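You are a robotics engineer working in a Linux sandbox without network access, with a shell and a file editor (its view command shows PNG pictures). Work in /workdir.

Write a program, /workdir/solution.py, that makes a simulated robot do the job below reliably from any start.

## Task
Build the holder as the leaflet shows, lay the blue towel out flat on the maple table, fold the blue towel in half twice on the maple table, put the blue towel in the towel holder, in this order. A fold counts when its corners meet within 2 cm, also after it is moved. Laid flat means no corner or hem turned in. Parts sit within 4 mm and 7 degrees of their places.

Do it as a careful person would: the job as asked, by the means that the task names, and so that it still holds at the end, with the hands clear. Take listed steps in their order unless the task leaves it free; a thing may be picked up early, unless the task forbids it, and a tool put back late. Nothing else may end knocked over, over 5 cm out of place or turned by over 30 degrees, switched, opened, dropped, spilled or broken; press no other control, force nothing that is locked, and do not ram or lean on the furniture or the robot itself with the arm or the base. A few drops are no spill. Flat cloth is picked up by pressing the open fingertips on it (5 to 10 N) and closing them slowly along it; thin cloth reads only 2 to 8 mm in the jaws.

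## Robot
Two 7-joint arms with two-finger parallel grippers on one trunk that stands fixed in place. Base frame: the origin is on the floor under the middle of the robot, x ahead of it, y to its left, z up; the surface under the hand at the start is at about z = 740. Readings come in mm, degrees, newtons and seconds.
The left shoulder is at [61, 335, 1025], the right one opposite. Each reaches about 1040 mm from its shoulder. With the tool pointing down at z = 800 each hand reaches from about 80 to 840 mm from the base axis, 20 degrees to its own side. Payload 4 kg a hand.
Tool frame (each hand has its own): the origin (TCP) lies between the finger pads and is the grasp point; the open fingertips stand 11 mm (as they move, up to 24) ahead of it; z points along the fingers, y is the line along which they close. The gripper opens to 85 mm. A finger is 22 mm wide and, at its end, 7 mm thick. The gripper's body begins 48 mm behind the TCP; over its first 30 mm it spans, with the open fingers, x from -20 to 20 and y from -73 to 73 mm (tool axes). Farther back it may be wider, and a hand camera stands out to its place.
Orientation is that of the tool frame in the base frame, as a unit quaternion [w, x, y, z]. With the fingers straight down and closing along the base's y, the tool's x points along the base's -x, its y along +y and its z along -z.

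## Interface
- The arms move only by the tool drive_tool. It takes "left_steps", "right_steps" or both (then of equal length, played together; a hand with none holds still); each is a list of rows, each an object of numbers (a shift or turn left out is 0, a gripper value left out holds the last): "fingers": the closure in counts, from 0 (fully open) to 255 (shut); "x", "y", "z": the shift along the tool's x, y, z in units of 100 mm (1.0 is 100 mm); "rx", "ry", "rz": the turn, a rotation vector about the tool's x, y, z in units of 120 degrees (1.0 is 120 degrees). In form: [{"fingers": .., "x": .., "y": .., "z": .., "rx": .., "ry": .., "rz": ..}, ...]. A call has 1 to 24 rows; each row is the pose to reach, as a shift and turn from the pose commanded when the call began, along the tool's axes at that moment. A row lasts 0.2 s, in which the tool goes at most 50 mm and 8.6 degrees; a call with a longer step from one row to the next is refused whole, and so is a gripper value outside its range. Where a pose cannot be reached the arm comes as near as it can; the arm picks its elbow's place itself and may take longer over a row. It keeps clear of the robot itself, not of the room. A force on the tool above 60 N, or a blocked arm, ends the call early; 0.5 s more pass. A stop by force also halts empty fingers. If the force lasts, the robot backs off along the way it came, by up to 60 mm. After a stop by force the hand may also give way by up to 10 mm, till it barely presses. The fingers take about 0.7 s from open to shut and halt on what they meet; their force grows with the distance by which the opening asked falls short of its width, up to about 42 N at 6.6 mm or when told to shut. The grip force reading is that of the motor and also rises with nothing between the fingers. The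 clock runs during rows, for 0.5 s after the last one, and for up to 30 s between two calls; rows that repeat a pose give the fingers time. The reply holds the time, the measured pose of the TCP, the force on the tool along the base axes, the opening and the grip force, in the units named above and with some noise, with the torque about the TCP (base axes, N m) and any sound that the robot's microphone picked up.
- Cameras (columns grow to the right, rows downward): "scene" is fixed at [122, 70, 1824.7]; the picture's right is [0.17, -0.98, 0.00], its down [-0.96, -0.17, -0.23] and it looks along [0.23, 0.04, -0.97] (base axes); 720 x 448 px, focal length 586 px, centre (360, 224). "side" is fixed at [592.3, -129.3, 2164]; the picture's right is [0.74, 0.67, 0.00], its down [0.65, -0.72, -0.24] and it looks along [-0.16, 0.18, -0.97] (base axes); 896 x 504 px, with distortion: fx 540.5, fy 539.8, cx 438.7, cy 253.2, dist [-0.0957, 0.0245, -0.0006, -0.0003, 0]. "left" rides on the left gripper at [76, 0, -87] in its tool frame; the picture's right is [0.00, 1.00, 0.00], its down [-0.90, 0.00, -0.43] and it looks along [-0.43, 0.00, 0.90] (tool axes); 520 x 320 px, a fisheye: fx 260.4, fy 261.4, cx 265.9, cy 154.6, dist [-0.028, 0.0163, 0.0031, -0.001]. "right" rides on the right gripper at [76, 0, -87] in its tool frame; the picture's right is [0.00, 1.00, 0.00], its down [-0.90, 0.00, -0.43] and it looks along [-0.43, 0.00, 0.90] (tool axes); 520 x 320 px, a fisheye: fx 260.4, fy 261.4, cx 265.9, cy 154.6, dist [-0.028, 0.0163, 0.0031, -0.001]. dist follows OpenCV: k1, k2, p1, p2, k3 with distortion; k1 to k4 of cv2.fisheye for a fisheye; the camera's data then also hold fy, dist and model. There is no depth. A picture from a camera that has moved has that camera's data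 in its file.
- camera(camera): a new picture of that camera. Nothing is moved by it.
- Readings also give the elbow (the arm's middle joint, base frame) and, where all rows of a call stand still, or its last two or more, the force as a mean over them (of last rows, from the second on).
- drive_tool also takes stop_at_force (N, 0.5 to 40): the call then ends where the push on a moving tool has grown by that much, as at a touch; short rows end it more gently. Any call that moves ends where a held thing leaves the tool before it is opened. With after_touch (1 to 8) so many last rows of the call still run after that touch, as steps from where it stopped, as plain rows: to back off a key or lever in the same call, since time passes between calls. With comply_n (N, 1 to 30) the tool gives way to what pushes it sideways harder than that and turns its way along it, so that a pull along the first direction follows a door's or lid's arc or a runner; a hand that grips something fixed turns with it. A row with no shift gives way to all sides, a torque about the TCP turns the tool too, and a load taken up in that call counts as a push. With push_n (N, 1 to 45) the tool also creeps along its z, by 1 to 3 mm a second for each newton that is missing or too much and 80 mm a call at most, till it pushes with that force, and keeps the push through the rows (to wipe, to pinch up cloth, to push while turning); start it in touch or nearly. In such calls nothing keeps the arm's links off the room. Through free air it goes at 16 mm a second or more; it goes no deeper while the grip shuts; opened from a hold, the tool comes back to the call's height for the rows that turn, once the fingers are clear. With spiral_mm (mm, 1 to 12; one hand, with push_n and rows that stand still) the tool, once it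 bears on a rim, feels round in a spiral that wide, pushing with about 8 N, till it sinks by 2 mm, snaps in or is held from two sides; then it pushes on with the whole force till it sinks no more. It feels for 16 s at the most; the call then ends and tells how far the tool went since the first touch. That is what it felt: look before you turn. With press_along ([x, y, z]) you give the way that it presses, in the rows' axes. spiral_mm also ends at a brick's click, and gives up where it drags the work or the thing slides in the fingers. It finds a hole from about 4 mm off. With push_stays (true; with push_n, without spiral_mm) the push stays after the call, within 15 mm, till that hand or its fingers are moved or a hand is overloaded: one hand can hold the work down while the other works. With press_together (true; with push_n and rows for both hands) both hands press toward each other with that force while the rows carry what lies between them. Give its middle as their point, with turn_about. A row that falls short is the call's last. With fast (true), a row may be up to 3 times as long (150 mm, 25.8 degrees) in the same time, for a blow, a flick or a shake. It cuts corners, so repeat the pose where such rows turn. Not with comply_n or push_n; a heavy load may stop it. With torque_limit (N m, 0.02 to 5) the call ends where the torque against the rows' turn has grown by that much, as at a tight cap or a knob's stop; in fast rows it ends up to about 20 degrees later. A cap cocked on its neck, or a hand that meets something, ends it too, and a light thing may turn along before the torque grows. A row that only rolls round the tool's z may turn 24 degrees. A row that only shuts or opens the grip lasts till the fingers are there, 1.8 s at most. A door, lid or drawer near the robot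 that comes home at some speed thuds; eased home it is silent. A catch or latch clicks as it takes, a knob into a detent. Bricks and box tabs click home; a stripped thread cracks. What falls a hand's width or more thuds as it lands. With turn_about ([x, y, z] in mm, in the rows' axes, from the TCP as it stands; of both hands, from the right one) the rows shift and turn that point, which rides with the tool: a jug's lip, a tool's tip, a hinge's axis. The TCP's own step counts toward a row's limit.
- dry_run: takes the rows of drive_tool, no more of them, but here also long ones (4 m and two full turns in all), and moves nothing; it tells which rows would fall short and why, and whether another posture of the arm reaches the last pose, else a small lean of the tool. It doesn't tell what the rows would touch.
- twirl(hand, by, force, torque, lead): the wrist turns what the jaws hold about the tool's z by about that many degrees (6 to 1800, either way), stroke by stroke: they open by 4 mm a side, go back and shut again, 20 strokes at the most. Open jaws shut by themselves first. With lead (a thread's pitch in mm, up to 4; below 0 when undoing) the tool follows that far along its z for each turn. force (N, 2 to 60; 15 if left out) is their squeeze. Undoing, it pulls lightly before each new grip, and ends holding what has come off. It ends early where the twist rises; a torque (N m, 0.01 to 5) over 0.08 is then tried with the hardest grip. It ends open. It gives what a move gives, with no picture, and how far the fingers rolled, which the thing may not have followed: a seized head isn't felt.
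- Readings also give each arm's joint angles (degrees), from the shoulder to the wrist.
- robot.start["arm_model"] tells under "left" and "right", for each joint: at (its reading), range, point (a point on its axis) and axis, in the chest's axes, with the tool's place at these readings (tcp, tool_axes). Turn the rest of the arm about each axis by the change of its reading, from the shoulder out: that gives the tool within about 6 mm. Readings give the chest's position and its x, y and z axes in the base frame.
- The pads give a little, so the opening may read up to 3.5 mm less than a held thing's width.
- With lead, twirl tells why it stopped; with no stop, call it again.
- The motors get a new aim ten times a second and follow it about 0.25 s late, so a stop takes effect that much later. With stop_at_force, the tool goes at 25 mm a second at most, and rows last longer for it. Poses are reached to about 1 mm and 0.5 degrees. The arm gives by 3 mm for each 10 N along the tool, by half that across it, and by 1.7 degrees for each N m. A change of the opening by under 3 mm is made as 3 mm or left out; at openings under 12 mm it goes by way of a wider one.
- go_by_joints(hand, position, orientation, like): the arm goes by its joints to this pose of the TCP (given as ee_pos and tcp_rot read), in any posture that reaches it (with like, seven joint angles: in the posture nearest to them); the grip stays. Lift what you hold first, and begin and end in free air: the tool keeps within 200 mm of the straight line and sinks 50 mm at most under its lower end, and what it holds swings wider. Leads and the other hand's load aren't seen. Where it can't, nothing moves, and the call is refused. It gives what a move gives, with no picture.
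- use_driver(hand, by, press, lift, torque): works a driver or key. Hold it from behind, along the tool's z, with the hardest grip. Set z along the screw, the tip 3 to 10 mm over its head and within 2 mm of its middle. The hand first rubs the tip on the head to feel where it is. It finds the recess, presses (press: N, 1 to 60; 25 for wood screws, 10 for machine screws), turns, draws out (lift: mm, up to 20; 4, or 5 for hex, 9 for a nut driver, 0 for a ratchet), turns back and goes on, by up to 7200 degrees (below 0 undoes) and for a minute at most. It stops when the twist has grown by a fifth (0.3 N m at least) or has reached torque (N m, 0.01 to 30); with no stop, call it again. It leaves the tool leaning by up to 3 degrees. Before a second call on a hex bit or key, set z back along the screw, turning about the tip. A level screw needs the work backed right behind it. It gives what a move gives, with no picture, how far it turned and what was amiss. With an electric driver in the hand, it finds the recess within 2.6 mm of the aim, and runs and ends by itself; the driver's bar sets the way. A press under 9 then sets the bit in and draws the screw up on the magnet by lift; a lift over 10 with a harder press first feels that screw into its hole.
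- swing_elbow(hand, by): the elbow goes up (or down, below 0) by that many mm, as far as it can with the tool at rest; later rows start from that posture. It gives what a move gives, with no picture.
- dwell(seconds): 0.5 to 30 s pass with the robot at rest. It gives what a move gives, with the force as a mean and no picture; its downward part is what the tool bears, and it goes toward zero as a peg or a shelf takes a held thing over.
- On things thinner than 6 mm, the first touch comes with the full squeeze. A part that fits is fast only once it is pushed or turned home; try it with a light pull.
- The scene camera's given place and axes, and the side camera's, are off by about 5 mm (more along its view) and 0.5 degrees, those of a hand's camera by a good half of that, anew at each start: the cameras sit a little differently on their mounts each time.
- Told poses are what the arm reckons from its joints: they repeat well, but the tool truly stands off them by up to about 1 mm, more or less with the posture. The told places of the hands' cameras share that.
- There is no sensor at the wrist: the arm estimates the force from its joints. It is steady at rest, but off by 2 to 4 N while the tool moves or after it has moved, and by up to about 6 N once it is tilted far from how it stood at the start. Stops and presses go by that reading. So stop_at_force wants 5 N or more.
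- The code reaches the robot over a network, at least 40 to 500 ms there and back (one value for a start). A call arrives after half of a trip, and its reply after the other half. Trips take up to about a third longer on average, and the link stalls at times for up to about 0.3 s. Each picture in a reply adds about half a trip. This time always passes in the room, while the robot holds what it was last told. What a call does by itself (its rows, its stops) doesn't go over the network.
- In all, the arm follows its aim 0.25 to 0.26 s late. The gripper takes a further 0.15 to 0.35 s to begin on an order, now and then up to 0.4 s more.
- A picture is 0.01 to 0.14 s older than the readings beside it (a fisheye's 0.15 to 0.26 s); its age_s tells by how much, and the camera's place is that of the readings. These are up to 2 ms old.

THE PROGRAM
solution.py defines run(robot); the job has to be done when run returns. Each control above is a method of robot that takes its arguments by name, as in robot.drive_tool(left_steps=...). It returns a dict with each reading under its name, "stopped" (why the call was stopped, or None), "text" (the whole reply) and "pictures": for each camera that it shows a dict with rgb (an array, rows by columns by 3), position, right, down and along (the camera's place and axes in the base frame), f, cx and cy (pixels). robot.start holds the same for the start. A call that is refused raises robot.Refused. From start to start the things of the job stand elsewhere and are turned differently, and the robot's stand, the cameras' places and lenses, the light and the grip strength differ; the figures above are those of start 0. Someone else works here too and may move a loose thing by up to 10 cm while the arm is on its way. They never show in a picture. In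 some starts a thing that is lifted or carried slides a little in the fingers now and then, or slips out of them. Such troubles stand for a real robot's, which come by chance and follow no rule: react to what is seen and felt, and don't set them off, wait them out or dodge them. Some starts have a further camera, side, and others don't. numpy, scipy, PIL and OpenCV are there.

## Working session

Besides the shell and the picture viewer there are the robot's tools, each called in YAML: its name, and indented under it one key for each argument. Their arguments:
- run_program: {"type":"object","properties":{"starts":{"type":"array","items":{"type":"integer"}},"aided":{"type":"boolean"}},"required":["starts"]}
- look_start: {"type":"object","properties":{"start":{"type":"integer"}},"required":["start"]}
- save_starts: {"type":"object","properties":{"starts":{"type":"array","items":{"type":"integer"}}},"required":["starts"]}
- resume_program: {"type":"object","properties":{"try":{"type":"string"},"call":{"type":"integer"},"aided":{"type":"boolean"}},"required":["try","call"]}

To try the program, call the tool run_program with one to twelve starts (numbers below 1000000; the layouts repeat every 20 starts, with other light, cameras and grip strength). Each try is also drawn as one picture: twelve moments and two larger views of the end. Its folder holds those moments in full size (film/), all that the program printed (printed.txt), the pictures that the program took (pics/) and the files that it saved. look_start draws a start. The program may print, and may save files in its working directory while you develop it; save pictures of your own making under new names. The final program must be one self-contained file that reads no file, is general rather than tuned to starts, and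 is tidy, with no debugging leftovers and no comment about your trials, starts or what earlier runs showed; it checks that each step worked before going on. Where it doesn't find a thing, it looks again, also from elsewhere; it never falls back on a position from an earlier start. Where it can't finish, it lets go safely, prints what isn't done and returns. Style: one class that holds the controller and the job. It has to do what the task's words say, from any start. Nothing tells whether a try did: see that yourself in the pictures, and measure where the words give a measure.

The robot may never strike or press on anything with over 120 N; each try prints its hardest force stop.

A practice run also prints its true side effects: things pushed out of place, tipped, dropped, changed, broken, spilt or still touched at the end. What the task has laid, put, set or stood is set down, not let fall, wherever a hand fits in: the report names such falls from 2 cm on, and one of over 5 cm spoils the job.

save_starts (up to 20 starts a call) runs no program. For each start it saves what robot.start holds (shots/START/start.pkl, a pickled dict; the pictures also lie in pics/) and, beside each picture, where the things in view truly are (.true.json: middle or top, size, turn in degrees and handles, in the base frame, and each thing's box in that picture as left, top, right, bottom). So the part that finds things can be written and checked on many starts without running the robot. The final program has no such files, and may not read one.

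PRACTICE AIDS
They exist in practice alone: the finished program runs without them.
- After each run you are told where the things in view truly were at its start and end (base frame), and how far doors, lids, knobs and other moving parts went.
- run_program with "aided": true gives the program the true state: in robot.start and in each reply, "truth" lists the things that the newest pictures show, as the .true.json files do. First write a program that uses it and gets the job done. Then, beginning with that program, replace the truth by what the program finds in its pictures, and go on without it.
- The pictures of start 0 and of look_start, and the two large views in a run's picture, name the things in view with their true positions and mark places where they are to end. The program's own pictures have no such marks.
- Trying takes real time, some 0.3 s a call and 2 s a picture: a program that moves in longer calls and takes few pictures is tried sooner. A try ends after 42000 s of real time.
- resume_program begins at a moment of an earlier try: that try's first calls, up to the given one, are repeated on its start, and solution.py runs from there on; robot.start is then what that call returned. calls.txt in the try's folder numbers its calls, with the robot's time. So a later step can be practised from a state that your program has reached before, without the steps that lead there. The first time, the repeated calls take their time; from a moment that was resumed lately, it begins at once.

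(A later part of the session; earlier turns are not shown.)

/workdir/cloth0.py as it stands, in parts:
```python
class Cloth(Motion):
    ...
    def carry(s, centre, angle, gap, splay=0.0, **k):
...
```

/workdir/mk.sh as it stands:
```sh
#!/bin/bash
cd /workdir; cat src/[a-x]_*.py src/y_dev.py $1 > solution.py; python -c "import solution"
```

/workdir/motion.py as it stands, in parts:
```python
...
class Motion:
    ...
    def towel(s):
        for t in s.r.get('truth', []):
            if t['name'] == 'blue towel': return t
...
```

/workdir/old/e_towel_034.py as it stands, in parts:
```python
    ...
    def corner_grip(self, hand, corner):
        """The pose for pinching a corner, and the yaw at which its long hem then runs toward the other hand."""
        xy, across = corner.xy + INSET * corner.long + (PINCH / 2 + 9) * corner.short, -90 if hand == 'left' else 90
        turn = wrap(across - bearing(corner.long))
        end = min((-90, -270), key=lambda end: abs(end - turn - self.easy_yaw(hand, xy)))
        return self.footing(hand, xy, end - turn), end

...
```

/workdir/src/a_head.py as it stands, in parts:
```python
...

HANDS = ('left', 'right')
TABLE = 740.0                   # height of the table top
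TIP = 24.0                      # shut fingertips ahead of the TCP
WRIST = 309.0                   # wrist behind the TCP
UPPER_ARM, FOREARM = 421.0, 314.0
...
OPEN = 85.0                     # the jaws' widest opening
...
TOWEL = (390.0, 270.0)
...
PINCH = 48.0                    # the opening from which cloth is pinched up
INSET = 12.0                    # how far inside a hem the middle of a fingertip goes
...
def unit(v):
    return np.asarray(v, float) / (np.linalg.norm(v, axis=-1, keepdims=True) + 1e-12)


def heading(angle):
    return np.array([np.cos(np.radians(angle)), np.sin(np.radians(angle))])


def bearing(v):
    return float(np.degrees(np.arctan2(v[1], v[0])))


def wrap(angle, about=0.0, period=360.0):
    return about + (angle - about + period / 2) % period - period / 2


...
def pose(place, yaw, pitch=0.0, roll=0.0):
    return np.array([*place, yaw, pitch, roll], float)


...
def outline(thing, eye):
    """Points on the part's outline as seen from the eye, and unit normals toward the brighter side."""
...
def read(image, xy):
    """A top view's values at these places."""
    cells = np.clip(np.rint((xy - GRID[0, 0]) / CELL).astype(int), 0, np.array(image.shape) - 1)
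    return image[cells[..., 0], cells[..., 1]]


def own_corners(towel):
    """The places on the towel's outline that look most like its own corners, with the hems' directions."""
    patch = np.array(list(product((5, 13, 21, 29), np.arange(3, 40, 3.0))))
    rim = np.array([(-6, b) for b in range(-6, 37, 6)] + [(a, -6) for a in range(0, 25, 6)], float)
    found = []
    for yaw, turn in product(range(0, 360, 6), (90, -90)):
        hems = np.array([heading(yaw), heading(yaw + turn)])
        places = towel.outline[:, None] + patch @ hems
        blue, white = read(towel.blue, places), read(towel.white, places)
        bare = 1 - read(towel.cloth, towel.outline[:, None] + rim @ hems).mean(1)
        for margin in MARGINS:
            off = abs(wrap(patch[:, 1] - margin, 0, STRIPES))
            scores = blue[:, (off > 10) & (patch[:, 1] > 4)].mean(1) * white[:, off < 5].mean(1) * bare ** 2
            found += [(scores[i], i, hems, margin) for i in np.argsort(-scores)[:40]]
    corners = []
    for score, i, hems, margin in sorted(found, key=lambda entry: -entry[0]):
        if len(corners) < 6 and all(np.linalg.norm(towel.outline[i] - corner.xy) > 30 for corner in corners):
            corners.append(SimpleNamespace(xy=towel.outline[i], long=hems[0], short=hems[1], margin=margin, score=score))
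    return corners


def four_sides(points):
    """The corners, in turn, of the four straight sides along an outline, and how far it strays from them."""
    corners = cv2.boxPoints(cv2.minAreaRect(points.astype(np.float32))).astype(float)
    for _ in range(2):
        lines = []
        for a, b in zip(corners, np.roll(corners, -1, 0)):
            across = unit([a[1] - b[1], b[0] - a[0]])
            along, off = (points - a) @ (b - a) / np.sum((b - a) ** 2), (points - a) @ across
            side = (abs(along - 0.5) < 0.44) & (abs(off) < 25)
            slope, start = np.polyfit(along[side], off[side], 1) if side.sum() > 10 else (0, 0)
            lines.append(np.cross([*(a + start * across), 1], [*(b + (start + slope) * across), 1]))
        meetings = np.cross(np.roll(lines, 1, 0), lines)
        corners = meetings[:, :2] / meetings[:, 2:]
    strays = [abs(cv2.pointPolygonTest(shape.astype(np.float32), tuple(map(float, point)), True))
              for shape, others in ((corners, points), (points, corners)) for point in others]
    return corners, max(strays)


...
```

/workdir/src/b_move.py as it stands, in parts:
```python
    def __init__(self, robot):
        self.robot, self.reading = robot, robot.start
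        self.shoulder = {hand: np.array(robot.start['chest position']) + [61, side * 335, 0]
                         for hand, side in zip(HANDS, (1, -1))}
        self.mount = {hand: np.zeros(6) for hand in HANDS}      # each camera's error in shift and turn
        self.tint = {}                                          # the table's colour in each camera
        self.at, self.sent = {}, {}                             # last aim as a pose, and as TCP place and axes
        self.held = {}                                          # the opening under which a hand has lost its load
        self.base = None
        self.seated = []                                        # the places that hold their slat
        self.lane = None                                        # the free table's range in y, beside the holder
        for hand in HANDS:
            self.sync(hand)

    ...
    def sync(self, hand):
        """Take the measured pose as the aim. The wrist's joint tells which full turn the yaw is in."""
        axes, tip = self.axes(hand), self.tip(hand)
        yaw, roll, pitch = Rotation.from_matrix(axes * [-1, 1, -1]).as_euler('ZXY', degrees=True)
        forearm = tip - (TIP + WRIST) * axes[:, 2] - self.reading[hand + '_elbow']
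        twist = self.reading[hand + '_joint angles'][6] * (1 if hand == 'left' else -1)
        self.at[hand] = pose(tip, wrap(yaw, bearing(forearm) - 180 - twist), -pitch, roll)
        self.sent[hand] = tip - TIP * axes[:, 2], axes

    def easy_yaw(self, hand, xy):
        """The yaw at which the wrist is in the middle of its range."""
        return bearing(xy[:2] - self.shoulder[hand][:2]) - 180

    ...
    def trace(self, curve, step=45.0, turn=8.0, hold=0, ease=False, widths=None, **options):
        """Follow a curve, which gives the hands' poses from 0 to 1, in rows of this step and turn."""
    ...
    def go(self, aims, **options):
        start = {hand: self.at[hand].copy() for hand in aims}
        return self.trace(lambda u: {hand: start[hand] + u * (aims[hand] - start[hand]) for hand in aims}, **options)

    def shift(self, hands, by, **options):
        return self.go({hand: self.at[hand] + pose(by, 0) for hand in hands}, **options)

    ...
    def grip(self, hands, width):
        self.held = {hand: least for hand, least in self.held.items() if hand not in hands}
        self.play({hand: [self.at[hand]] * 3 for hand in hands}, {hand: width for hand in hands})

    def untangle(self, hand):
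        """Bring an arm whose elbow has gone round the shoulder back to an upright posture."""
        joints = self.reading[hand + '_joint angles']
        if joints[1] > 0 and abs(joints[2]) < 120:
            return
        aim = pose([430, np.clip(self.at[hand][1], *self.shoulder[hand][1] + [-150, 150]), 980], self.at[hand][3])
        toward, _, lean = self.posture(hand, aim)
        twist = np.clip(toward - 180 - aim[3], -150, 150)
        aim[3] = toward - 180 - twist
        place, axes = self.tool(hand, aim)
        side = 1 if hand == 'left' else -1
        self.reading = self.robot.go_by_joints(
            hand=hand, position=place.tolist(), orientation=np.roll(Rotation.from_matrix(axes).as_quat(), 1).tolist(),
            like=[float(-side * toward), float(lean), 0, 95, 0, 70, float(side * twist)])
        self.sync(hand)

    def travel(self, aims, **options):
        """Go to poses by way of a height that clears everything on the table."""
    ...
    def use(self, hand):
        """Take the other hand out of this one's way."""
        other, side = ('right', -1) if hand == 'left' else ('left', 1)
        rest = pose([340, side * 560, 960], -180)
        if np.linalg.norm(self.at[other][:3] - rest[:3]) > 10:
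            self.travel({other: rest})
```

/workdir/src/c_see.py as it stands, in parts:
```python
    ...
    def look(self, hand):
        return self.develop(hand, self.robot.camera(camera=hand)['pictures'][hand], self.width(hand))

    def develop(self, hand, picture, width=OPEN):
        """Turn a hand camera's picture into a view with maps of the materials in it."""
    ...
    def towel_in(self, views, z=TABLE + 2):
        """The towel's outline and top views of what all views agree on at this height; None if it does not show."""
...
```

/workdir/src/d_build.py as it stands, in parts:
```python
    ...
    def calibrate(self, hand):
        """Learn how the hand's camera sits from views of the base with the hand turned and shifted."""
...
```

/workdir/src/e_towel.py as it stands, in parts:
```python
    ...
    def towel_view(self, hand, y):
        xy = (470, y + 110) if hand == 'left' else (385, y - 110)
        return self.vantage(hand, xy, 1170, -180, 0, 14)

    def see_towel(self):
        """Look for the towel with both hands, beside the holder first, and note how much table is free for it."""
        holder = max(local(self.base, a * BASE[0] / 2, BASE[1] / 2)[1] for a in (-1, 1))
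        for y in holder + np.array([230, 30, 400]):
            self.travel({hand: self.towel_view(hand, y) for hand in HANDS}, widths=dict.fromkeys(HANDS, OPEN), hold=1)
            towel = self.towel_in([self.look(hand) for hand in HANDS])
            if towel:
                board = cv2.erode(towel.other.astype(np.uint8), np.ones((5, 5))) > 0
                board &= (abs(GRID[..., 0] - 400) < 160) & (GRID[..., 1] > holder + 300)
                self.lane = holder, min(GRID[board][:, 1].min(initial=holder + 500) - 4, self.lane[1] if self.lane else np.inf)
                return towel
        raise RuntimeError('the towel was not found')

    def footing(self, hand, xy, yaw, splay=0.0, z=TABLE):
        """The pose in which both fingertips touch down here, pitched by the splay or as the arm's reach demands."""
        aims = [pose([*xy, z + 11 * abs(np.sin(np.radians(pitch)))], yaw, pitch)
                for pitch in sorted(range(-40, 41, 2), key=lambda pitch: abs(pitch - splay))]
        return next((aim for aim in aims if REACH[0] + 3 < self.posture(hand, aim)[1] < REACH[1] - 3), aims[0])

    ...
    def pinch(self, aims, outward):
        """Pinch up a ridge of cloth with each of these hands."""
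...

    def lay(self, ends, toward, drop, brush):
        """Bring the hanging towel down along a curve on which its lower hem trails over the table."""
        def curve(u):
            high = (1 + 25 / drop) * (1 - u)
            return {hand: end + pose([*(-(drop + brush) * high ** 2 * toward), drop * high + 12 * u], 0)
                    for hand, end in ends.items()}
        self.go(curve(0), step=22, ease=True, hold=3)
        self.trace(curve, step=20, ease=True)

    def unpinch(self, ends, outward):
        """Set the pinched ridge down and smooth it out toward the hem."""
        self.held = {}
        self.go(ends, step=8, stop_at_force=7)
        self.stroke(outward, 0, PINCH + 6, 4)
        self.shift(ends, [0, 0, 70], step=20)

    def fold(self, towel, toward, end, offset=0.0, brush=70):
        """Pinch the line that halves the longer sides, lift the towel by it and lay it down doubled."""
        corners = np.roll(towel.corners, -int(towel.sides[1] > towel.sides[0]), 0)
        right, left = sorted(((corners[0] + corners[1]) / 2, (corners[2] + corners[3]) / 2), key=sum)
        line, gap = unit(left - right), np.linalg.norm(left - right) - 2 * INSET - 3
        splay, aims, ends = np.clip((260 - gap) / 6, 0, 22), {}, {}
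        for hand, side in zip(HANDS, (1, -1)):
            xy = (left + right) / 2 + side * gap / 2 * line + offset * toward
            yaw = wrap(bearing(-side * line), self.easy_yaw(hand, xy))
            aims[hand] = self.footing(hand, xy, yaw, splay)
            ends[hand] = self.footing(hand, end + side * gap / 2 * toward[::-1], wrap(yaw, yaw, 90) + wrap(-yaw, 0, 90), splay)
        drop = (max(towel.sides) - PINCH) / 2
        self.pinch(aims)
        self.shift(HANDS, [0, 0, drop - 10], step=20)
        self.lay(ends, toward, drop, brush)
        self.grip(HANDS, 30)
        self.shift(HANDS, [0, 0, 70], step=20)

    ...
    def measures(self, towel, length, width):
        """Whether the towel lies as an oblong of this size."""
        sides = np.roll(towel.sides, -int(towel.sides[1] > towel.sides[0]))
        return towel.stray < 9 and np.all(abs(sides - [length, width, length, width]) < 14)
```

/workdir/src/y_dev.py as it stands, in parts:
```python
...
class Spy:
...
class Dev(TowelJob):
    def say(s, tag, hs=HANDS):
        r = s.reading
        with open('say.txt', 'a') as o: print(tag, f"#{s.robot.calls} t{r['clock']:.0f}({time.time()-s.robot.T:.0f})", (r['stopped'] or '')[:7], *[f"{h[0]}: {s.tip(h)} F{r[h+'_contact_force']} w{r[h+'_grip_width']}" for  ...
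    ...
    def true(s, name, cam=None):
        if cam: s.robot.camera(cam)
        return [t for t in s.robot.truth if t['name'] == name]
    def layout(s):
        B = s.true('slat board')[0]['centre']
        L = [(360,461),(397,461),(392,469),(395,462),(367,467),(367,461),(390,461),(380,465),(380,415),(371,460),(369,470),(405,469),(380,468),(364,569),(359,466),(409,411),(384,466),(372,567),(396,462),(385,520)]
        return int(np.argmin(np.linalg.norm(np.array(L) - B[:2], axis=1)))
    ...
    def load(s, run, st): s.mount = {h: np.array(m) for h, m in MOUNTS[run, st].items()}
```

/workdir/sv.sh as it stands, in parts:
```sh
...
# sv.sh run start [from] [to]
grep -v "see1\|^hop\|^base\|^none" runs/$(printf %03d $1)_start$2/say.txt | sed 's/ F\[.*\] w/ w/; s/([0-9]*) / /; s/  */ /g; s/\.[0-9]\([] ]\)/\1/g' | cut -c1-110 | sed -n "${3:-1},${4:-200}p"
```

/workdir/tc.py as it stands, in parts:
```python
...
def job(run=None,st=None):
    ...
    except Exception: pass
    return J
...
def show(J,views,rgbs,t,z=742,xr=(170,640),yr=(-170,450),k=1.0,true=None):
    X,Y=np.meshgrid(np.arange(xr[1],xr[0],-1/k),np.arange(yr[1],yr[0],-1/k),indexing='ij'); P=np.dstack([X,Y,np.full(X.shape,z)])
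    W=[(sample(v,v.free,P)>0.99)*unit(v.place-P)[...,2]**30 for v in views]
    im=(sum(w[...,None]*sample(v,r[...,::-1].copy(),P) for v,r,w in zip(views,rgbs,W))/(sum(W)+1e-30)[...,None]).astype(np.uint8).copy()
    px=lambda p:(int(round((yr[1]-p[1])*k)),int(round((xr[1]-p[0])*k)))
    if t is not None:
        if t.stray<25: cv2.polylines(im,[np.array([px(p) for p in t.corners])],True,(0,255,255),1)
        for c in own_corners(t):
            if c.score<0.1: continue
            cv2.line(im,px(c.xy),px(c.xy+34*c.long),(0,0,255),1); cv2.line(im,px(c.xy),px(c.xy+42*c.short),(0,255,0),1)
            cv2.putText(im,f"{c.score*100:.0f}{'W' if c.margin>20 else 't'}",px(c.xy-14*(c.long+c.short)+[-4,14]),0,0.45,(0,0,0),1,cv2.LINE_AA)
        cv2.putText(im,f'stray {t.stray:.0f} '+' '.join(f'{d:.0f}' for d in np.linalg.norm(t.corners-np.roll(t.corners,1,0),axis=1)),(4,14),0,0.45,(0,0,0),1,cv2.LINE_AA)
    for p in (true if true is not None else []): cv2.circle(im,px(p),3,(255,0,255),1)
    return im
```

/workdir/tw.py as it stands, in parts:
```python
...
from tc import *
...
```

```bash
cd /workdir && python - <<'E'
s=open('src/a_head.py').read()
s=s.replace("HANDS = ('left', 'right')\n","HANDS = {'left': 1, 'right': -1}                 # each with the sign of y on its side\n")
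s=s.replace("TABLE = 740.0                   # height of the table top\n","TABLE = 740.0                   # height of the table top\nEDGE = 195.0                    # x of its near edge\n")
s=s.replace('''def four_sides(points):''','''def hems(towel):
    """For each hem that starts at a likely corner: its length, how far it shows, and its two ends.

    An end has its xy, its score, and the ways along the hem and into the cloth.
    """
    corners = own_corners(towel)
    for length, order in zip(TOWEL, (1, -1)):
        ends = [SimpleNamespace(xy=corner.xy, score=corner.score, along=corner.hems[::order][0], into=corner.hems[::order][1])
                for corner in corners]
        for end in ends:
            runs = (towel.outline - end.xy) @ end.along - 0.6 * abs((towel.outline - end.xy) @ end.into)
            xy = towel.outline[runs.argmax()]
            back = unit(end.xy - xy)
            tip = SimpleNamespace(xy=xy, score=0.4, along=back, into=heading(wrap(bearing(back) + 90, bearing(end.into), 180)))
            yield length, runs.max(), end, next(
                (other for other in ends if other.score > 0.6 and np.linalg.norm(other.xy - xy) < 25
                 and other.along @ tip.along > 0.8 and other.into @ tip.into > 0.7), tip)


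def four_sides(points):''')
s=s.replace("corners.append(SimpleNamespace(xy=towel.outline[i], long=hems[0], short=hems[1], margin=margin, score=score))","corners.append(SimpleNamespace(xy=towel.outline[i], hems=ways, score=score))")
s=s.replace("""        hems = np.array([heading(yaw), heading(yaw + turn)])
        places = towel.outline[:, None] + patch @ hems""","""        ways = np.array([heading(yaw), heading(yaw + turn)])
        places = towel.outline[:, None] + patch @ ways""").replace("rim @ hems","rim @ ways").replace("(scores[i], i, hems, margin)","(scores[i], i, ways)").replace("for score, i, hems, margin in","for score, i, ways in")
s=s.replace("with the hems' directions.","with the ways of the long and short hem.")
open('src/a_head.py','w').write(s)
s=open('tc.py').read()
s=s.replace("c.long","c.hems[0]").replace("c.short","c.hems[1]").replace("{'W' if c.margin>20 else 't'}","")
open('tc.py','w').write(s)
s=open('src/b_move.py').read()
s=s.replace("""[61, side * 335, 0]
                         for hand, side in zip(HANDS, (1, -1))}""","""[61, side * 335, 0] for hand, side in HANDS.items()}""")
s=s.replace("* (1 if hand == 'left' else -1)","* HANDS[hand]")
s=s.replace("""        side = 1 if hand == 'left' else -1
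        self.reading = self.robot.go_by""","""        side = HANDS[hand]
        self.reading = self.robot.go_by""")
s=s.replace('''    def shift(self, hands''','''    def carry(self, aims, **options):
        """Take both hands to their poses, turning the line between them rather than shortening it on the way."""
        start = {hand: self.at[hand].copy() for hand in HANDS}
        first, last = ((poses['left'] - poses['right'])[:2] for poses in (start, aims))

        def curve(u):
            gap = (1 - u) * np.linalg.norm(first) + u * np.linalg.norm(last)
            bulge = gap * heading(bearing(first) + u * wrap(bearing(last) - bearing(first))) - (1 - u) * first - u * last
            return {hand: (1 - u) * start[hand] + u * aims[hand] + pose([*(side * bulge / 2), 0], 0)
                    for hand, side in HANDS.items()}
        return self.trace(curve, **options)

    def shift(self, hands''')
open('src/b_move.py','w').write(s)

s=open('src/e_towel.py').read()
s=s.replace("""            self.travel({hand: self.towel_view(hand, y) for hand in HANDS}, widths=dict.fromkeys(HANDS, OPEN), hold=1)
""","""            for hand in sorted(HANDS, key=lambda hand: HANDS[hand] * (self.at[hand][1] - y)):
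                self.travel({hand: self.towel_view(hand, y)}, widths={hand: OPEN}, hold=1)
""")
s=s.replace('''        """The pose in which both fingertips touch down here, pitched by the splay or as the arm's reach demands."""
''','''        """The pose in which both fingertips touch down here, the wrist leaning to its own side or as its reach demands."""
        splay *= -HANDS[hand] * np.sin(np.radians(yaw))
''')
a=s.index('    def lay('); b=s.index('    def unpinch(')
s=s[:a]+'''    def lay(self, ends, toward, drop, brush, start=1.0):
        """Bring the hanging towel down along a curve on which its lower hem trails over the table."""
        def curve(u, above=0):
            high = start * (1 - u)
            return {hand: end + pose([*(-(drop + brush) * high ** 2 * toward), drop * high + 12 * u + above], 0)
                    for hand, end in ends.items()}
        if start == 1:
            self.go(curve(0, 25), step=22, ease=True, hold=3)
        self.go(curve(0), step=16)
        self.trace(curve, step=20, ease=True)

    def wipe(self, ends):
        """Let the hanging towel down in front of the table and draw it over the edge, which opens its lower hem."""
        for x, z, pitch in ((-20, 260, 15), (-20, 120, 30), (55, 120, 20), (135, 120, 0)):
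            self.go({hand: pose([EDGE + x, end[1], TABLE + z], end[3], pitch) for hand, end in ends.items()},
                    step=20 if x < 0 else 14, ease=x < 0)

'''+s[b:]
a=s.index('    def fold(')
s=s[:a]+'''    def corner_grip(self, hand, end, line, place):
        """The pose for pinching a hem's end, and the yaw that turns the hem onto the line at its new place."""
        xy = end.xy + INSET * end.into + (PINCH / 2 + 9 if end.score > 0.6 else 15) * end.along
        turn = wrap(bearing(-HANDS[hand] * line) - bearing(end.along))
        easy = (self.easy_yaw(hand, place) + self.easy_yaw(hand, xy) + turn) / 2
        yaw = wrap(bearing(line) + 90, easy, 180)
        return self.footing(hand, xy, yaw - turn), yaw

    def spread(self, towel, rng):
        """Lift the towel by the ends of its clearest hem, stretch that and lay the towel down."""
        def merit(hem):
            length, shown, end, other = hem
            can_wipe = length == TOWEL[0] and other.score > 0.6 and end.into[0] < -0.5
            return end.score + other.score + min(shown / length, 1) + 0.4 * can_wipe + rng.normal(0, 0.03)
        length, _, *pair = max(hems(towel), key=merit)
        ends = dict(zip(HANDS, sorted(pair, key=lambda end: end.xy @ [0.7, -1])))
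        self.say(f'{length} ' + ' '.join(f'{c.xy} {c.score:.2f} a{bearing(c.along):.0f} i{bearing(c.into):.0f}' for c in ends.values()), [])
        line = np.array([0, 1] if length == TOWEL[0] else [-1, 0])
        toward = np.rint(heading(bearing(line) + wrap(bearing(ends['right'].into) - bearing(ends['right'].along)) + 180))
        drop, gap = sum(TOWEL) - length - INSET, length - 92
        middle = np.array([425 if toward[0] > 0 else 400, np.mean(self.lane)])
        place = middle + toward * (drop - INSET) / 2
        grips = {hand: self.corner_grip(hand, end, line, place + HANDS[hand] * line * gap / 2) for hand, end in ends.items()}
        outward = {hand: -end.along for hand, end in ends.items()}
        if np.linalg.norm((grips['left'][0] - grips['right'][0])[:2]) < 200:
            first, second = sorted(HANDS, key=lambda hand: -ends[hand].score)
            self.use(first)
            self.pinch({first: grips[first][0]}, {first: (0, 0)})
            if self.variant:
                self.go({first: self.at[first] + pose([*(self.variant[0] * outward[first]), self.variant[1]], 0)}, step=14, ease=True)
                self.travel({second: self.towel_view(second, np.mean(self.lane) + 60 * HANDS[second])}, widths={second: OPEN}, hold=1)
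                seen = self.towel_in([self.look(second)])
                k = self.true('blue towel')[0]['own_corners'][2]
                ends[second].xy = np.array(k[:2]); ends[second].score = 0.7
                grips[second] = self.corner_grip(second, ends[second], line, place + HANDS[second] * line * gap / 2)
            outward[second] = 0, 0
        self.pinch({hand: grips[hand][0] for hand in HANDS if hand not in self.held}, outward)

        def held(xy, gap, up=0):
            return {hand: self.footing(hand, xy + side * line * gap / 2, grips[hand][1], 16) + pose([0, 0, up], 0)
                    for hand, side in HANDS.items()}
        self.carry(held(middle, min(gap, np.linalg.norm((self.at['left'] - self.at['right'])[:2])), drop + 25), step=25, ease=True)
        if not self.go(held(middle, gap, drop + 25), step=5, stop_at_force=6):
            gap = (self.at['left'] - self.at['right'])[:2] @ line - 4
        self.say(f'gap {gap:.0f}')
        aims = held(place, gap)
        if toward[0] > 0:
            self.wipe(aims)
        self.lay(aims, toward, drop, 50, 0.47 if toward[0] > 0 else 1)
        self.unpinch(aims, {hand: side * line for hand, side in HANDS.items()})

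'''+s[a:]
open('src/e_towel.py','w').write(s)
E
grep -n "HANDS" src/d_build.py src/c_see.py | head
cat > e29.py <<'E'
def run(robot):
    J = Dev(Spy(robot)); rng = np.random.default_rng(0); k = J.layout()
    J.variant = {0: (50, 100), 1: (100, 30)}.get(k % 4); J.say(f'layout {k} variant {J.variant}', [])
    try:
        for h in ('right', 'left'): J.calibrate(h)
        open('mount.txt', 'w').write(repr({h: m.tolist() for h, m in J.mount.items()}))
        for i in range(4):
            t = J.see_towel(); J.say(f'lane {J.lane}', [])
            if J.measures(t, *TOWEL): break
            if i == 3: raise RuntimeError('not flat')
            try: J.spread(t, rng)
            except InterruptedError:
                J.say('SLIPPED'); J.grip(HANDS, OPEN)
    except (RuntimeError, InterruptedError) as e: J.say(f'FAILED {e!r}'); print('FAILED', e)
E
./mk.sh e29.py; sed -n 60,100p mock.py
cat > t13.py <<'E'
from tc import *
run=int(sys.argv[1])
for st in sys.argv[2:]:
    J=job(run,int(st)); fs=sorted(glob.glob(f'runs/{run:03d}_start{st}/p*.pkl'))
    for h in HANDS:
        f=[f for f in fs if h in f][0]; J.develop(h,pickle.load(open(f,'rb')))
    fs=[f for f in fs if 'seetowel' in f]
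    for a,b in zip(fs[::2],fs[1::2]):
        t=J.towel_in([J.develop(h,pickle.load(open(f,'rb'))) for h,f in zip(HANDS,(a,b))])
        R=sorted([(e.score+o.score+min(s/l,1)+0.4*(l==390 and o.score>0.6 and e.into[0]<-0.5),l,e.xy.astype(int).tolist(),o.xy.astype(int).tolist(),round(float(o.score),2)) for l,s,e,o in hems(t)],reverse=True)
        print(st,*[f'{r[0]:.2f} {r[1]:.0f} {r[2]} {r[3]} {r[4]} |' for r in R[:3]])
E
python t13.py 34 1 35
```

```text
src/d_build.py:93:                tilts = (-6, 6) if goal in HANDS else (0,)
src/d_build.py:283:                for hand in HANDS:
        return s.read(stopped)
    def camera(s,camera):
        s.pics+=1
        if camera not in s.H: return {'pictures':{camera:{}},'truth':s.truth()}
        H=s.H[camera]; R=H['R']; A=R@np.array([[0,1,0],[-0.9015,0,-0.4328],[-0.4328,0,0.9015]]).T; o=H['p']+R@[76,0,-87]
        x,y=np.meshgrid((np.arange(520)-260)/260,(np.arange(320)-160)/260); a=np.hypot(x,y)+1e-9; D=np.dstack([x/a*np.sin(a),y/a*np.sin(a),np.cos(a)])@A.T
        at=lambda z:o+D*((z-o[2])/np.minimum(D[...,2],-1e-3))[...,None]
        im=np.zeros((320,520,3))+[215,180,120]; G=at(742); m=S.inside(s.towel,G[...,:2]); im[m]=[60,110,170]
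        im[m&(((G[...,:2]-s.towel.middle[:2])@S.heading(s.towel.yaw+90)+120)%39.5<13)]=[215,210,195]
        for P in sorted(s.P.values(),key=lambda P:(P.size[1]==10,-np.linalg.norm(P.middle-o))):
            im[S.hits(P,o,o+D)]=[225,220,205] if P.size[1]==140 else [80,50,32]; G=at(P.middle[2]+P.size[2]/2)[...,:2]
            if P.size[1]!=140: im[S.inside(P,G)]=[150,105,75]
            if P.size==S.SIDE: im[S.inside(S.standing((12,10,1),S.local(P,110),0,P.yaw),G)]=[40,25,15]
            if P.size==S.BASE:
                for sg in (1,-1): im[S.inside(S.standing(S.GROOVE,S.local(P,0,sg*98),0,P.yaw),G)]=[40,22,15]
        return {'truth':s.truth(),'pictures':{camera:dict(rgb=im.astype(np.uint8),position=o,right=A[:,0],down=A[:,1],along=A[:,2],f=260,fy=260,cx=260,cy=160,dist=[0,0,0,0])}}
os.makedirs('/tmp/mock',exist_ok=True); os.chdir('/tmp/mock')
for n in sys.argv[1:]:
    m=Mock(int(n)); out=io.StringIO()
    try:
        with contextlib.redirect_stdout(out): S.run(m)
    except Exception: out.write('CRASH '+traceback.format_exc()[-900:])
    L=out.getvalue().split('\n'); bad=[i for i,l in enumerate(L) if 'CRASH' in l]
    print(n,'t',round(m.t),'calls',m.calls,'pics',m.pics,*(L if os.environ.get('V') else [l for l in L if 'MOCK' in l or 'FAIL' in l or 'ot done' in l][:4]+(L[bad[0]:] if bad else [])),sep='\n' if bad or os.environ.get('V') else ' ')
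1 2.06 270 [468, 142] [366, 296] 0.4 | 1.74 390 [468, 142] [352, 76] 0.4 | 1.60 270 [458, 48] [366, 296] 0.4 |
1 2.99 270 [284, 336] [556, 354] 1.0 | 2.97 270 [556, 354] [284, 336] 1.0 | 2.91 390 [536, -28] [556, 354] 1.0 |
1 3.00 270 [288, 358] [566, 352] 1.0 | 2.97 270 [566, 352] [288, 358] 1.0 | 2.37 390 [566, 352] [548, -40] 0.4 |
1 3.12 390 [510, 260] [310, -62] 0.77 | 3.10 390 [310, -62] [510, 260] 1.0 | 2.60 390 [402, 316] [310, -62] 0.77 |
1 2.87 270 [286, 354] [522, 352] 1.0 | 2.82 270 [522, 352] [286, 354] 1.0 | 2.49 390 [498, -40] [286, 354] 1.0 |
35 2.04 270 [468, 94] [354, 250] 0.4 | 1.71 390 [468, 94] [354, 28] 0.4 | 1.62 270 [458, -2] [364, 248] 0.4 |
35 2.97 270 [290, 270] [562, 272] 0.97 | 2.83 270 [562, 272] [290, 270] 1.0 | 2.42 390 [360, -92] [290, 270] 1.0 |
35 3.00 270 [292, 278] [566, 280] 1.0 | 2.95 270 [566, 280] [292, 278] 1.0 | 2.63 390 [292, 278] [352, -108] 0.73 |
35 3.40 390 [530, 284] [530, -106] 1.0 | 3.40 390 [530, -106] [530, 284] 1.0 | 2.66 270 [530, -106] [296, -110] 0.77 |
35 3.40 390 [562, 284] [520, -102] 1.0 | 3.00 270 [288, 292] [562, 284] 1.0 | 2.97 270 [562, 284] [288, 292] 1.0 |
```

```bash
cd /workdir && sed 's/if J.measures(t, \*TOWEL): break/pass/' e29.py > /tmp/em.py && ./mk.sh /tmp/em.py && rm -f /tmp/mock/say.txt && python mock.py 0 2 && grep -v "^SEE\|^lane" /tmp/mock/say.txt | cut -c1-150 | head -12; ./mk.sh e29.py
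```

```text
0 t 169 calls 81 pics 19    MOCK lean left -12 [ 181.  304. 1023.] 24    MOCK lean left -12 [ 181.  304. 1023.] 46    MOCK lean left -12 [ 181.  304. 1023.] 68 FAILED not flat
2 t 169 calls 81 pics 19    MOCK lean left -12 [ 181.  297. 1023.] 24    MOCK lean left -12 [ 181.  297. 1023.] 46    MOCK lean left -12 [ 181.  297. 1023.] 68 FAILED not flat
layout 0 variant (50, 100) #0 t0(0) 
390.0 [534. 326.] 1.00 a-96 i174 [518. -64.] 1.00 a84 i174 #28 t40(5) 
pinched #34 t50(5)  l: [516.1 270.6 792. ] F[0, 0, 0] w2.5 r: [512.   -6.1 792. ] F[0, 0, 0] w2.5
gap 298 #36 t54(5)  l: [ 425.  304. 1023.] F[0, 0, 0] w2.5 r: [ 425.    6. 1023.] F[0, 0, 0] w2.5
390.0 [534. 326.] 1.00 a-96 i174 [520. -64.] 1.00 a84 i174 #52 t82(6) 
pinched #58 t93(6)  l: [516.1 270.6 792. ] F[0, 0, 0] w2.5 r: [514.   -6.1 792. ] F[0, 0, 0] w2.5
gap 298 #60 t97(6)  l: [ 425.  304. 1023.] F[0, 0, 0] w2.5 r: [ 425.    6. 1023.] F[0, 0, 0] w2.5
390.0 [534. 326.] 1.00 a-96 i174 [520. -64.] 1.00 a84 i174 #76 t125(7) 
pinched #82 t136(7)  l: [516.1 270.6 792. ] F[0, 0, 0] w2.5 r: [514.   -6.1 792. ] F[0, 0, 0] w2.5
gap 298 #84 t141(7)  l: [ 425.  304. 1023.] F[0, 0, 0] w2.5 r: [ 425.    6. 1023.] F[0, 0, 0] w2.5
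FAILED RuntimeError('not flat') #100 t169(8)  l: [ 456.1  268.  1056.4] F[0, 0, 0] w85.0 r: [ 331.6   48.  1047.7] F[0, 0, 0] w85.0
layout 2 variant None #0 t0(0) 
```

```bash
cd /workdir && sed -i 's/((-20, 260, 15), (-20, 120, 30)/((-10, 260, 28), (-20, 120, 30)/' src/e_towel.py && ./mk.sh e29.py
```

```text
(no output)
```

run_program:
  starts: [100,101,102,103,104,105,106,107]
  aided: true

```text
start 100: the program ran to its end; ended at 165 s after 84 calls; force stops 0; side effects: none; picture: runs/042_start100/film.png
truly, at the start (base frame, mm): towel holder middle [388.0, -210.0, 749.0], turned -78.0 degrees; side slat middle [363.0, 501.0, 782.0], turned -94.0 degrees; side slat middle [360.0, 462.0, 782.0], turned -94.0 degrees; cross slat middle [357.0, 422.0, 786.0], turned -94.0 degrees; blue towel middle [382.0, 136.0, 761.0], its own corners [[458.0, 46.0, 741.0], [402.0, 133.0, 741.0], [352.0, 297.0, 741.0], [470.0, 141.0, 741.0]], 27% lying open; maple table top [585.0, 120.0, 740.0], turned -90.0 degrees; towel holder top [370.0, -214.0, 759.0], turned -78.0 degrees; slat board middle [360.0, 462.0, 754.0], turned -94.0 degrees; towel holder leaflet middle [696.0, 138.0, 873.0], turned -88.0 degrees
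truly, at the end (base frame, mm): towel holder middle [388.0, -210.0, 749.0], turned -78.0 degrees; side slat middle [363.0, 501.0, 782.0], turned -94.0 degrees; side slat middle [360.0, 462.0, 782.0], turned -94.0 degrees; cross slat middle [357.0, 422.0, 786.0], turned -94.0 degrees; blue towel middle [421.0, 159.0, 741.0], its own corners [[561.0, -35.0, 741.0], [293.0, -37.0, 741.0], [285.0, 356.0, 742.0], [557.0, 357.0, 741.0]], 100% lying open; maple table top [585.0, 120.0, 740.0], turned -90.0 degrees; towel holder top [370.0, -214.0, 759.0], turned -78.0 degrees; towel holder leaflet middle [696.0, 138.0, 873.0], turned -88.0 degrees; slat board middle [360.0, 462.0, 754.0], turned -94.0 degrees

start 101: the program ran to its end; ended at 230 s after 108 calls; force stops 0; side effects: none; picture: runs/042_start101/film.png
truly, at the start (base frame, mm): towel holder middle [401.0, -213.0, 749.0], turned -107.0 degrees; side slat middle [402.0, 501.0, 782.0], turned -97.0 degrees; side slat middle [397.0, 461.0, 782.0], turned -97.0 degrees; cross slat middle [392.0, 422.0, 786.0], turned -97.0 degrees; blue towel middle [382.0, 136.0, 761.0], its own corners [[458.0, 46.0, 741.0], [402.0, 133.0, 741.0], [352.0, 297.0, 741.0], [470.0, 141.0, 741.0]], 27% lying open; maple table top [585.0, 120.0, 740.0], turned -90.0 degrees; towel holder top [384.0, -208.0, 759.0], turned -107.0 degrees; slat board middle [397.0, 461.0, 754.0], turned -97.0 degrees; towel holder leaflet middle [716.0, 138.0, 873.0], turned -93.0 degrees
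truly, at the end (base frame, mm): towel holder middle [401.0, -213.0, 749.0], turned -107.0 degrees; side slat middle [402.0, 501.0, 782.0], turned -97.0 degrees; side slat middle [397.0, 461.0, 782.0], turned -97.0 degrees; cross slat middle [392.0, 422.0, 786.0], turned -97.0 degrees; blue towel middle [427.0, 164.0, 741.0], its own corners [[565.0, -33.0, 741.0], [297.0, -29.0, 741.0], [298.0, 362.0, 751.0], [563.0, 358.0, 741.0]], 98% lying open; maple table top [585.0, 120.0, 740.0], turned -90.0 degrees; towel holder top [384.0, -208.0, 759.0], turned -107.0 degrees; slat board middle [397.0, 461.0, 754.0], turned -97.0 degrees; towel holder leaflet middle [716.0, 138.0, 873.0], turned -93.0 degrees
FAILED not flat

start 102: the program ran to its end; ended at 186 s after 81 calls; force stops 0; side effects: none; picture: runs/042_start102/film.png
truly, at the start (base frame, mm): towel holder middle [371.0, -204.0, 749.0], turned -99.0 degrees; side slat middle [383.0, 508.0, 782.0], turned -76.0 degrees; side slat middle [392.0, 469.0, 782.0], turned -76.0 degrees; cross slat middle [402.0, 430.0, 786.0], turned -76.0 degrees; blue towel middle [382.0, 136.0, 761.0], its own corners [[458.0, 46.0, 741.0], [402.0, 133.0, 741.0], [352.0, 297.0, 741.0], [470.0, 141.0, 741.0]], 27% lying open; maple table top [585.0, 120.0, 740.0], turned -90.0 degrees; towel holder top [353.0, -201.0, 759.0], turned -99.0 degrees; slat board middle [392.0, 469.0, 754.0], turned -76.0 degrees; towel holder leaflet middle [717.0, 127.0, 873.0], turned -93.0 degrees
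truly, at the end (base frame, mm): towel holder middle [371.0, -204.0, 749.0], turned -99.0 degrees; side slat middle [383.0, 508.0, 782.0], turned -76.0 degrees; side slat middle [392.0, 469.0, 782.0], turned -76.0 degrees; cross slat middle [402.0, 430.0, 786.0], turned -76.0 degrees; blue towel middle [425.0, 159.0, 741.0], its own corners [[559.0, -42.0, 742.0], [287.0, -30.0, 741.0], [301.0, 361.0, 750.0], [567.0, 349.0, 741.0]], 99% lying open; maple table top [585.0, 120.0, 740.0], turned -90.0 degrees; towel holder top [353.0, -201.0, 759.0], turned -99.0 degrees; towel holder leaflet middle [717.0, 127.0, 873.0], turned -93.0 degrees; slat board middle [392.0, 469.0, 754.0], turned -76.0 degrees

start 103: the program ran to its end; ended at 216 s after 105 calls; force stops 0; side effects: none; picture: runs/042_start103/film.png
truly, at the start (base frame, mm): towel holder middle [382.0, -221.0, 749.0], turned -105.0 degrees; side slat middle [395.0, 502.0, 782.0], turned -90.0 degrees; side slat middle [395.0, 462.0, 782.0], turned -90.0 degrees; cross slat middle [396.0, 422.0, 786.0], turned -90.0 degrees; blue towel middle [382.0, 136.0, 761.0], its own corners [[458.0, 46.0, 741.0], [402.0, 133.0, 741.0], [352.0, 297.0, 741.0], [470.0, 141.0, 741.0]], 27% lying open; maple table top [585.0, 120.0, 740.0], turned -90.0 degrees; towel holder top [364.0, -216.0, 759.0], turned -105.0 degrees; towel holder leaflet middle [701.0, 96.0, 873.0], turned -98.0 degrees; slat board middle [395.0, 462.0, 754.0], turned -90.0 degrees
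truly, at the end (base frame, mm): towel holder middle [382.0, -221.0, 749.0], turned -105.0 degrees; side slat middle [395.0, 502.0, 782.0], turned -90.0 degrees; side slat middle [395.0, 462.0, 782.0], turned -90.0 degrees; cross slat middle [396.0, 422.0, 786.0], turned -90.0 degrees; blue towel middle [428.0, 166.0, 741.0], its own corners [[563.0, -31.0, 741.0], [296.0, -28.0, 741.0], [298.0, 362.0, 748.0], [564.0, 359.0, 741.0]], 98% lying open; maple table top [585.0, 120.0, 740.0], turned -90.0 degrees; towel holder top [364.0, -216.0, 759.0], turned -105.0 degrees; towel holder leaflet middle [701.0, 96.0, 873.0], turned -98.0 degrees; slat board middle [395.0, 462.0, 754.0], turned -90.0 degrees

start 104: the program ran to its end; ended at 214 s after 108 calls; force stops 0; side effects: none; picture: runs/042_start104/film.png
truly, at the start (base frame, mm): towel holder middle [399.0, -226.0, 749.0], turned -64.0 degrees; side slat middle [366.0, 507.0, 782.0], turned -88.0 degrees; side slat middle [367.0, 467.0, 782.0], turned -88.0 degrees; cross slat middle [369.0, 428.0, 786.0], turned -88.0 degrees; blue towel middle [382.0, 136.0, 761.0], its own corners [[458.0, 46.0, 741.0], [402.0, 133.0, 741.0], [352.0, 297.0, 741.0], [470.0, 141.0, 741.0]], 27% lying open; maple table top [585.0, 120.0, 740.0], turned -90.0 degrees; towel holder top [383.0, -234.0, 759.0], turned -64.0 degrees; slat board middle [367.0, 467.0, 754.0], turned -88.0 degrees; towel holder leaflet middle [693.0, 121.0, 873.0], turned -90.0 degrees
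truly, at the end (base frame, mm): towel holder middle [399.0, -226.0, 749.0], turned -64.0 degrees; side slat middle [366.0, 507.0, 782.0], turned -88.0 degrees; side slat middle [367.0, 467.0, 782.0], turned -88.0 degrees; cross slat middle [369.0, 428.0, 786.0], turned -88.0 degrees; blue towel middle [431.0, 192.0, 742.0], its own corners [[566.0, -4.0, 741.0], [293.0, 1.0, 741.0], [307.0, 391.0, 744.0], [533.0, 348.0, 745.0]], 97% lying open; maple table top [585.0, 120.0, 740.0], turned -90.0 degrees; towel holder top [383.0, -234.0, 759.0], turned -64.0 degrees; towel holder leaflet middle [693.0, 121.0, 873.0], turned -90.0 degrees; slat board middle [367.0, 467.0, 754.0], turned -88.0 degrees
FAILED not flat

start 105: the program ran to its end; ended at 187 s after 82 calls; force stops 0; side effects: none; picture: runs/042_start105/film.png
truly, at the start (base frame, mm): towel holder middle [375.0, -223.0, 749.0], turned -77.0 degrees; side slat middle [369.0, 501.0, 782.0], turned -93.0 degrees; side slat middle [367.0, 461.0, 782.0], turned -93.0 degrees; cross slat middle [364.0, 421.0, 786.0], turned -93.0 degrees; blue towel middle [382.0, 136.0, 761.0], its own corners [[458.0, 46.0, 741.0], [402.0, 133.0, 741.0], [352.0, 297.0, 741.0], [470.0, 141.0, 741.0]], 27% lying open; maple table top [585.0, 120.0, 740.0], turned -90.0 degrees; towel holder top [358.0, -227.0, 759.0], turned -77.0 degrees; slat board middle [367.0, 461.0, 754.0], turned -93.0 degrees; towel holder leaflet middle [703.0, 141.0, 873.0], turned -93.0 degrees; filter base middle [899.0, 557.0, 772.0], turned -87.0 degrees
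truly, at the end (base frame, mm): towel holder middle [375.0, -223.0, 749.0], turned -77.0 degrees; side slat middle [369.0, 501.0, 782.0], turned -93.0 degrees; side slat middle [367.0, 461.0, 782.0], turned -93.0 degrees; cross slat middle [364.0, 421.0, 786.0], turned -93.0 degrees; blue towel middle [424.0, 158.0, 741.0], its own corners [[564.0, -41.0, 741.0], [289.0, -33.0, 741.0], [295.0, 356.0, 741.0], [564.0, 351.0, 741.0]], 100% lying open; maple table top [585.0, 120.0, 740.0], turned -90.0 degrees; towel holder top [358.0, -227.0, 759.0], turned -77.0 degrees; towel holder leaflet middle [703.0, 141.0, 873.0], turned -93.0 degrees; slat board middle [367.0, 461.0, 754.0], turned -93.0 degrees

start 106: the program ran to its end; ended at 159 s after 79 calls; force stops 0; side effects: none; picture: runs/042_start106/film.png
truly, at the start (base frame, mm): towel holder middle [388.0, -199.0, 749.0], turned -70.0 degrees; side slat middle [391.0, 501.0, 782.0], turned -91.0 degrees; side slat middle [390.0, 461.0, 782.0], turned -91.0 degrees; cross slat middle [390.0, 421.0, 786.0], turned -91.0 degrees; blue towel middle [382.0, 136.0, 761.0], its own corners [[458.0, 46.0, 741.0], [402.0, 133.0, 741.0], [352.0, 297.0, 741.0], [470.0, 141.0, 741.0]], 27% lying open; maple table top [585.0, 120.0, 740.0], turned -90.0 degrees; towel holder top [371.0, -205.0, 759.0], turned -70.0 degrees; slat board middle [390.0, 461.0, 754.0], turned -91.0 degrees; towel holder leaflet middle [695.0, 98.0, 873.0], turned -93.0 degrees
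truly, at the end (base frame, mm): towel holder middle [388.0, -199.0, 749.0], turned -70.0 degrees; side slat middle [391.0, 501.0, 782.0], turned -91.0 degrees; side slat middle [390.0, 461.0, 782.0], turned -91.0 degrees; cross slat middle [390.0, 421.0, 786.0], turned -91.0 degrees; blue towel middle [428.0, 177.0, 741.0], its own corners [[564.0, -21.0, 742.0], [299.0, -12.0, 741.0], [303.0, 371.0, 753.0], [567.0, 367.0, 741.0]], 98% lying open; maple table top [585.0, 120.0, 740.0], turned -90.0 degrees; towel holder top [371.0, -205.0, 759.0], turned -70.0 degrees; slat board middle [390.0, 461.0, 754.0], turned -91.0 degrees; towel holder leaflet middle [695.0, 98.0, 873.0], turned -93.0 degrees

start 107: the program ran to its end; ended at 174 s after 82 calls; force stops 0; side effects: none; picture: runs/042_start107/film.png
truly, at the start (base frame, mm): towel holder middle [353.0, -201.0, 749.0], turned -89.0 degrees; side slat middle [380.0, 505.0, 782.0], turned -90.0 degrees; side slat middle [380.0, 465.0, 782.0], turned -90.0 degrees; cross slat middle [380.0, 425.0, 786.0], turned -90.0 degrees; blue towel middle [382.0, 136.0, 761.0], its own corners [[458.0, 46.0, 741.0], [402.0, 133.0, 741.0], [352.0, 297.0, 741.0], [470.0, 141.0, 741.0]], 27% lying open; maple table top [585.0, 120.0, 740.0], turned -90.0 degrees; towel holder top [335.0, -201.0, 759.0], turned -89.0 degrees; slat board middle [380.0, 465.0, 754.0], turned -90.0 degrees; towel holder leaflet middle [684.0, 145.0, 873.0], turned -81.0 degrees
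truly, at the end (base frame, mm): towel holder middle [353.0, -201.0, 749.0], turned -89.0 degrees; side slat middle [380.0, 505.0, 782.0], turned -90.0 degrees; side slat middle [380.0, 465.0, 782.0], turned -90.0 degrees; cross slat middle [380.0, 425.0, 786.0], turned -90.0 degrees; blue towel middle [429.0, 161.0, 741.0], its own corners [[562.0, -41.0, 741.0], [297.0, -30.0, 741.0], [302.0, 359.0, 748.0], [570.0, 352.0, 741.0]], 98% lying open; maple table top [585.0, 120.0, 740.0], turned -90.0 degrees; towel holder top [335.0, -201.0, 759.0], turned -89.0 degrees; towel holder leaflet middle [695.0, 149.0, 873.0], turned -84.0 degrees; slat board middle [380.0, 465.0, 754.0], turned -90.0 degrees
```

```bash
cd /workdir; for s in 100 101 102 103 104 105 106 107; do echo "start $s $(head -1 runs/042_start$s/say.txt | cut -c1-30) $(grep ^lane runs/042_start$s/say.txt | head -1 | cut -c1-70)"; grep "^gap\|^[23][79]0\|SLIP" runs/042_start$s/say.txt | sed 's/#.*//' | cut -c1-75| tr '\n' ';' ; echo; done; K=0.42 S="slice(1,None)" python tw.py 42 100 101 102 103 104 105 106 107
```

```text
start 100 layout 0 variant (50, 100) #0  lane (np.float64(-72.2218453277118), np.float64(392.0)) #28 t48(91) 
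270.0 [366. 298.] 0.40 a-57 i-147 [470. 140.] 1.00 a114 i-156 ;gap 178 ;390.0 [532. 364.] 0.92 a-90 i180 [526. -20.] 1.00 a90 i180 ;gap 298 ;
start 101 layout 1 variant (100, 30) #0  lane (np.float64(-63.779030799893036), np.float64(384.0)) #28 t56(104)
270.0 [362. 298.] 0.40 a-55 i-145 [468. 146.] 0.90 a120 i-150 ;gap 154 ;390.0 [518. 366.] 0.92 a-84 i-174 [518. -22.] 1.00 a84 i174 ;gap 298 ;390.0 [564. 352.] 0.98 a-96 i174 [562. -34.] 1.00 a90 i180 ;gap 298 ;
start 102 layout 2 variant None #0 t0(0) lane (np.float64(-69.42797958073764), np.float64(378.0)) #28 t58(111) 
270.0 [362. 298.] 0.40 a-55 i-145 [468. 144.] 1.00 a120 i-150 ;gap 137 ;390.0 [508. 360.] 0.89 a-90 i180 [492. -26.] 1.00 a78 i168 ;gap 298 ;
start 103 layout 3 variant None #0 t0(0) lane (np.float64(-75.18515935848396), np.float64(398.0)) #28 t52(97) 
270.0 [360. 300.] 0.40 a-56 i-146 [468. 140.] 1.00 a108 i-162 ;gap 139 ;390.0 [512. 362.] 0.99 a-90 i180 [500. -26.] 1.00 a84 i174 ;gap 298 ;390.0 [566. 356.] 1.00 a-96 i174 [562. -32.] 1.00 a84 i174 ;gap 298 ;
start 104 layout 4 variant (50, 100) #0  lane (np.float64(-62.949070980640286), np.float64(402.0)) #26 t48(91) 
270.0 [362. 298.] 0.40 a-56 i-146 [468. 142.] 1.00 a114 i-156 ;gap 178 ;390.0 [538. 372.] 1.00 a-84 i-174 [510. -14.] 1.00 a78 i168 ;gap 298 ;390.0 [562. 334.] 0.69 a-102 i168 [566. -24.] 1.00 a90 i180 ;gap 266 ;
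start 105 layout 5 variant (100, 30) #0  lane (np.float64(-80.94434967389473), np.float64(392.0)) #26 t55(102) 
270.0 [360. 300.] 0.40 a-56 i-146 [468. 140.] 1.00 a108 i-162 ;gap 155 ;390.0 [524. 360.] 1.00 a-84 i-174 [534. -28.] 1.00 a84 i174 ;gap 298 ;
start 106 layout 6 variant None #0 t0(0) lane (np.float64(-45.50121836791165), np.float64(396.0)) #26 t47(91) 
270.0 [364. 298.] 0.40 a-56 i-146 [468. 142.] 1.00 a114 i-156 ;gap 137 ;390.0 [518. 374.] 1.00 a-96 i174 [488.  -8.] 1.00 a84 i174 ;gap 298 ;
start 107 layout 7 variant None #0 t0(0) lane (np.float64(-84.88260600336686), np.float64(400.0)) #28 t52(100) 
270.0 [364. 298.] 0.40 a-56 i-146 [468. 142.] 1.00 a114 i-156 ;gap 138 ;390.0 [512. 362.] 0.96 a-90 i180 [472. -26.] 1.00 a78 i168 ;gap 298 ;
```

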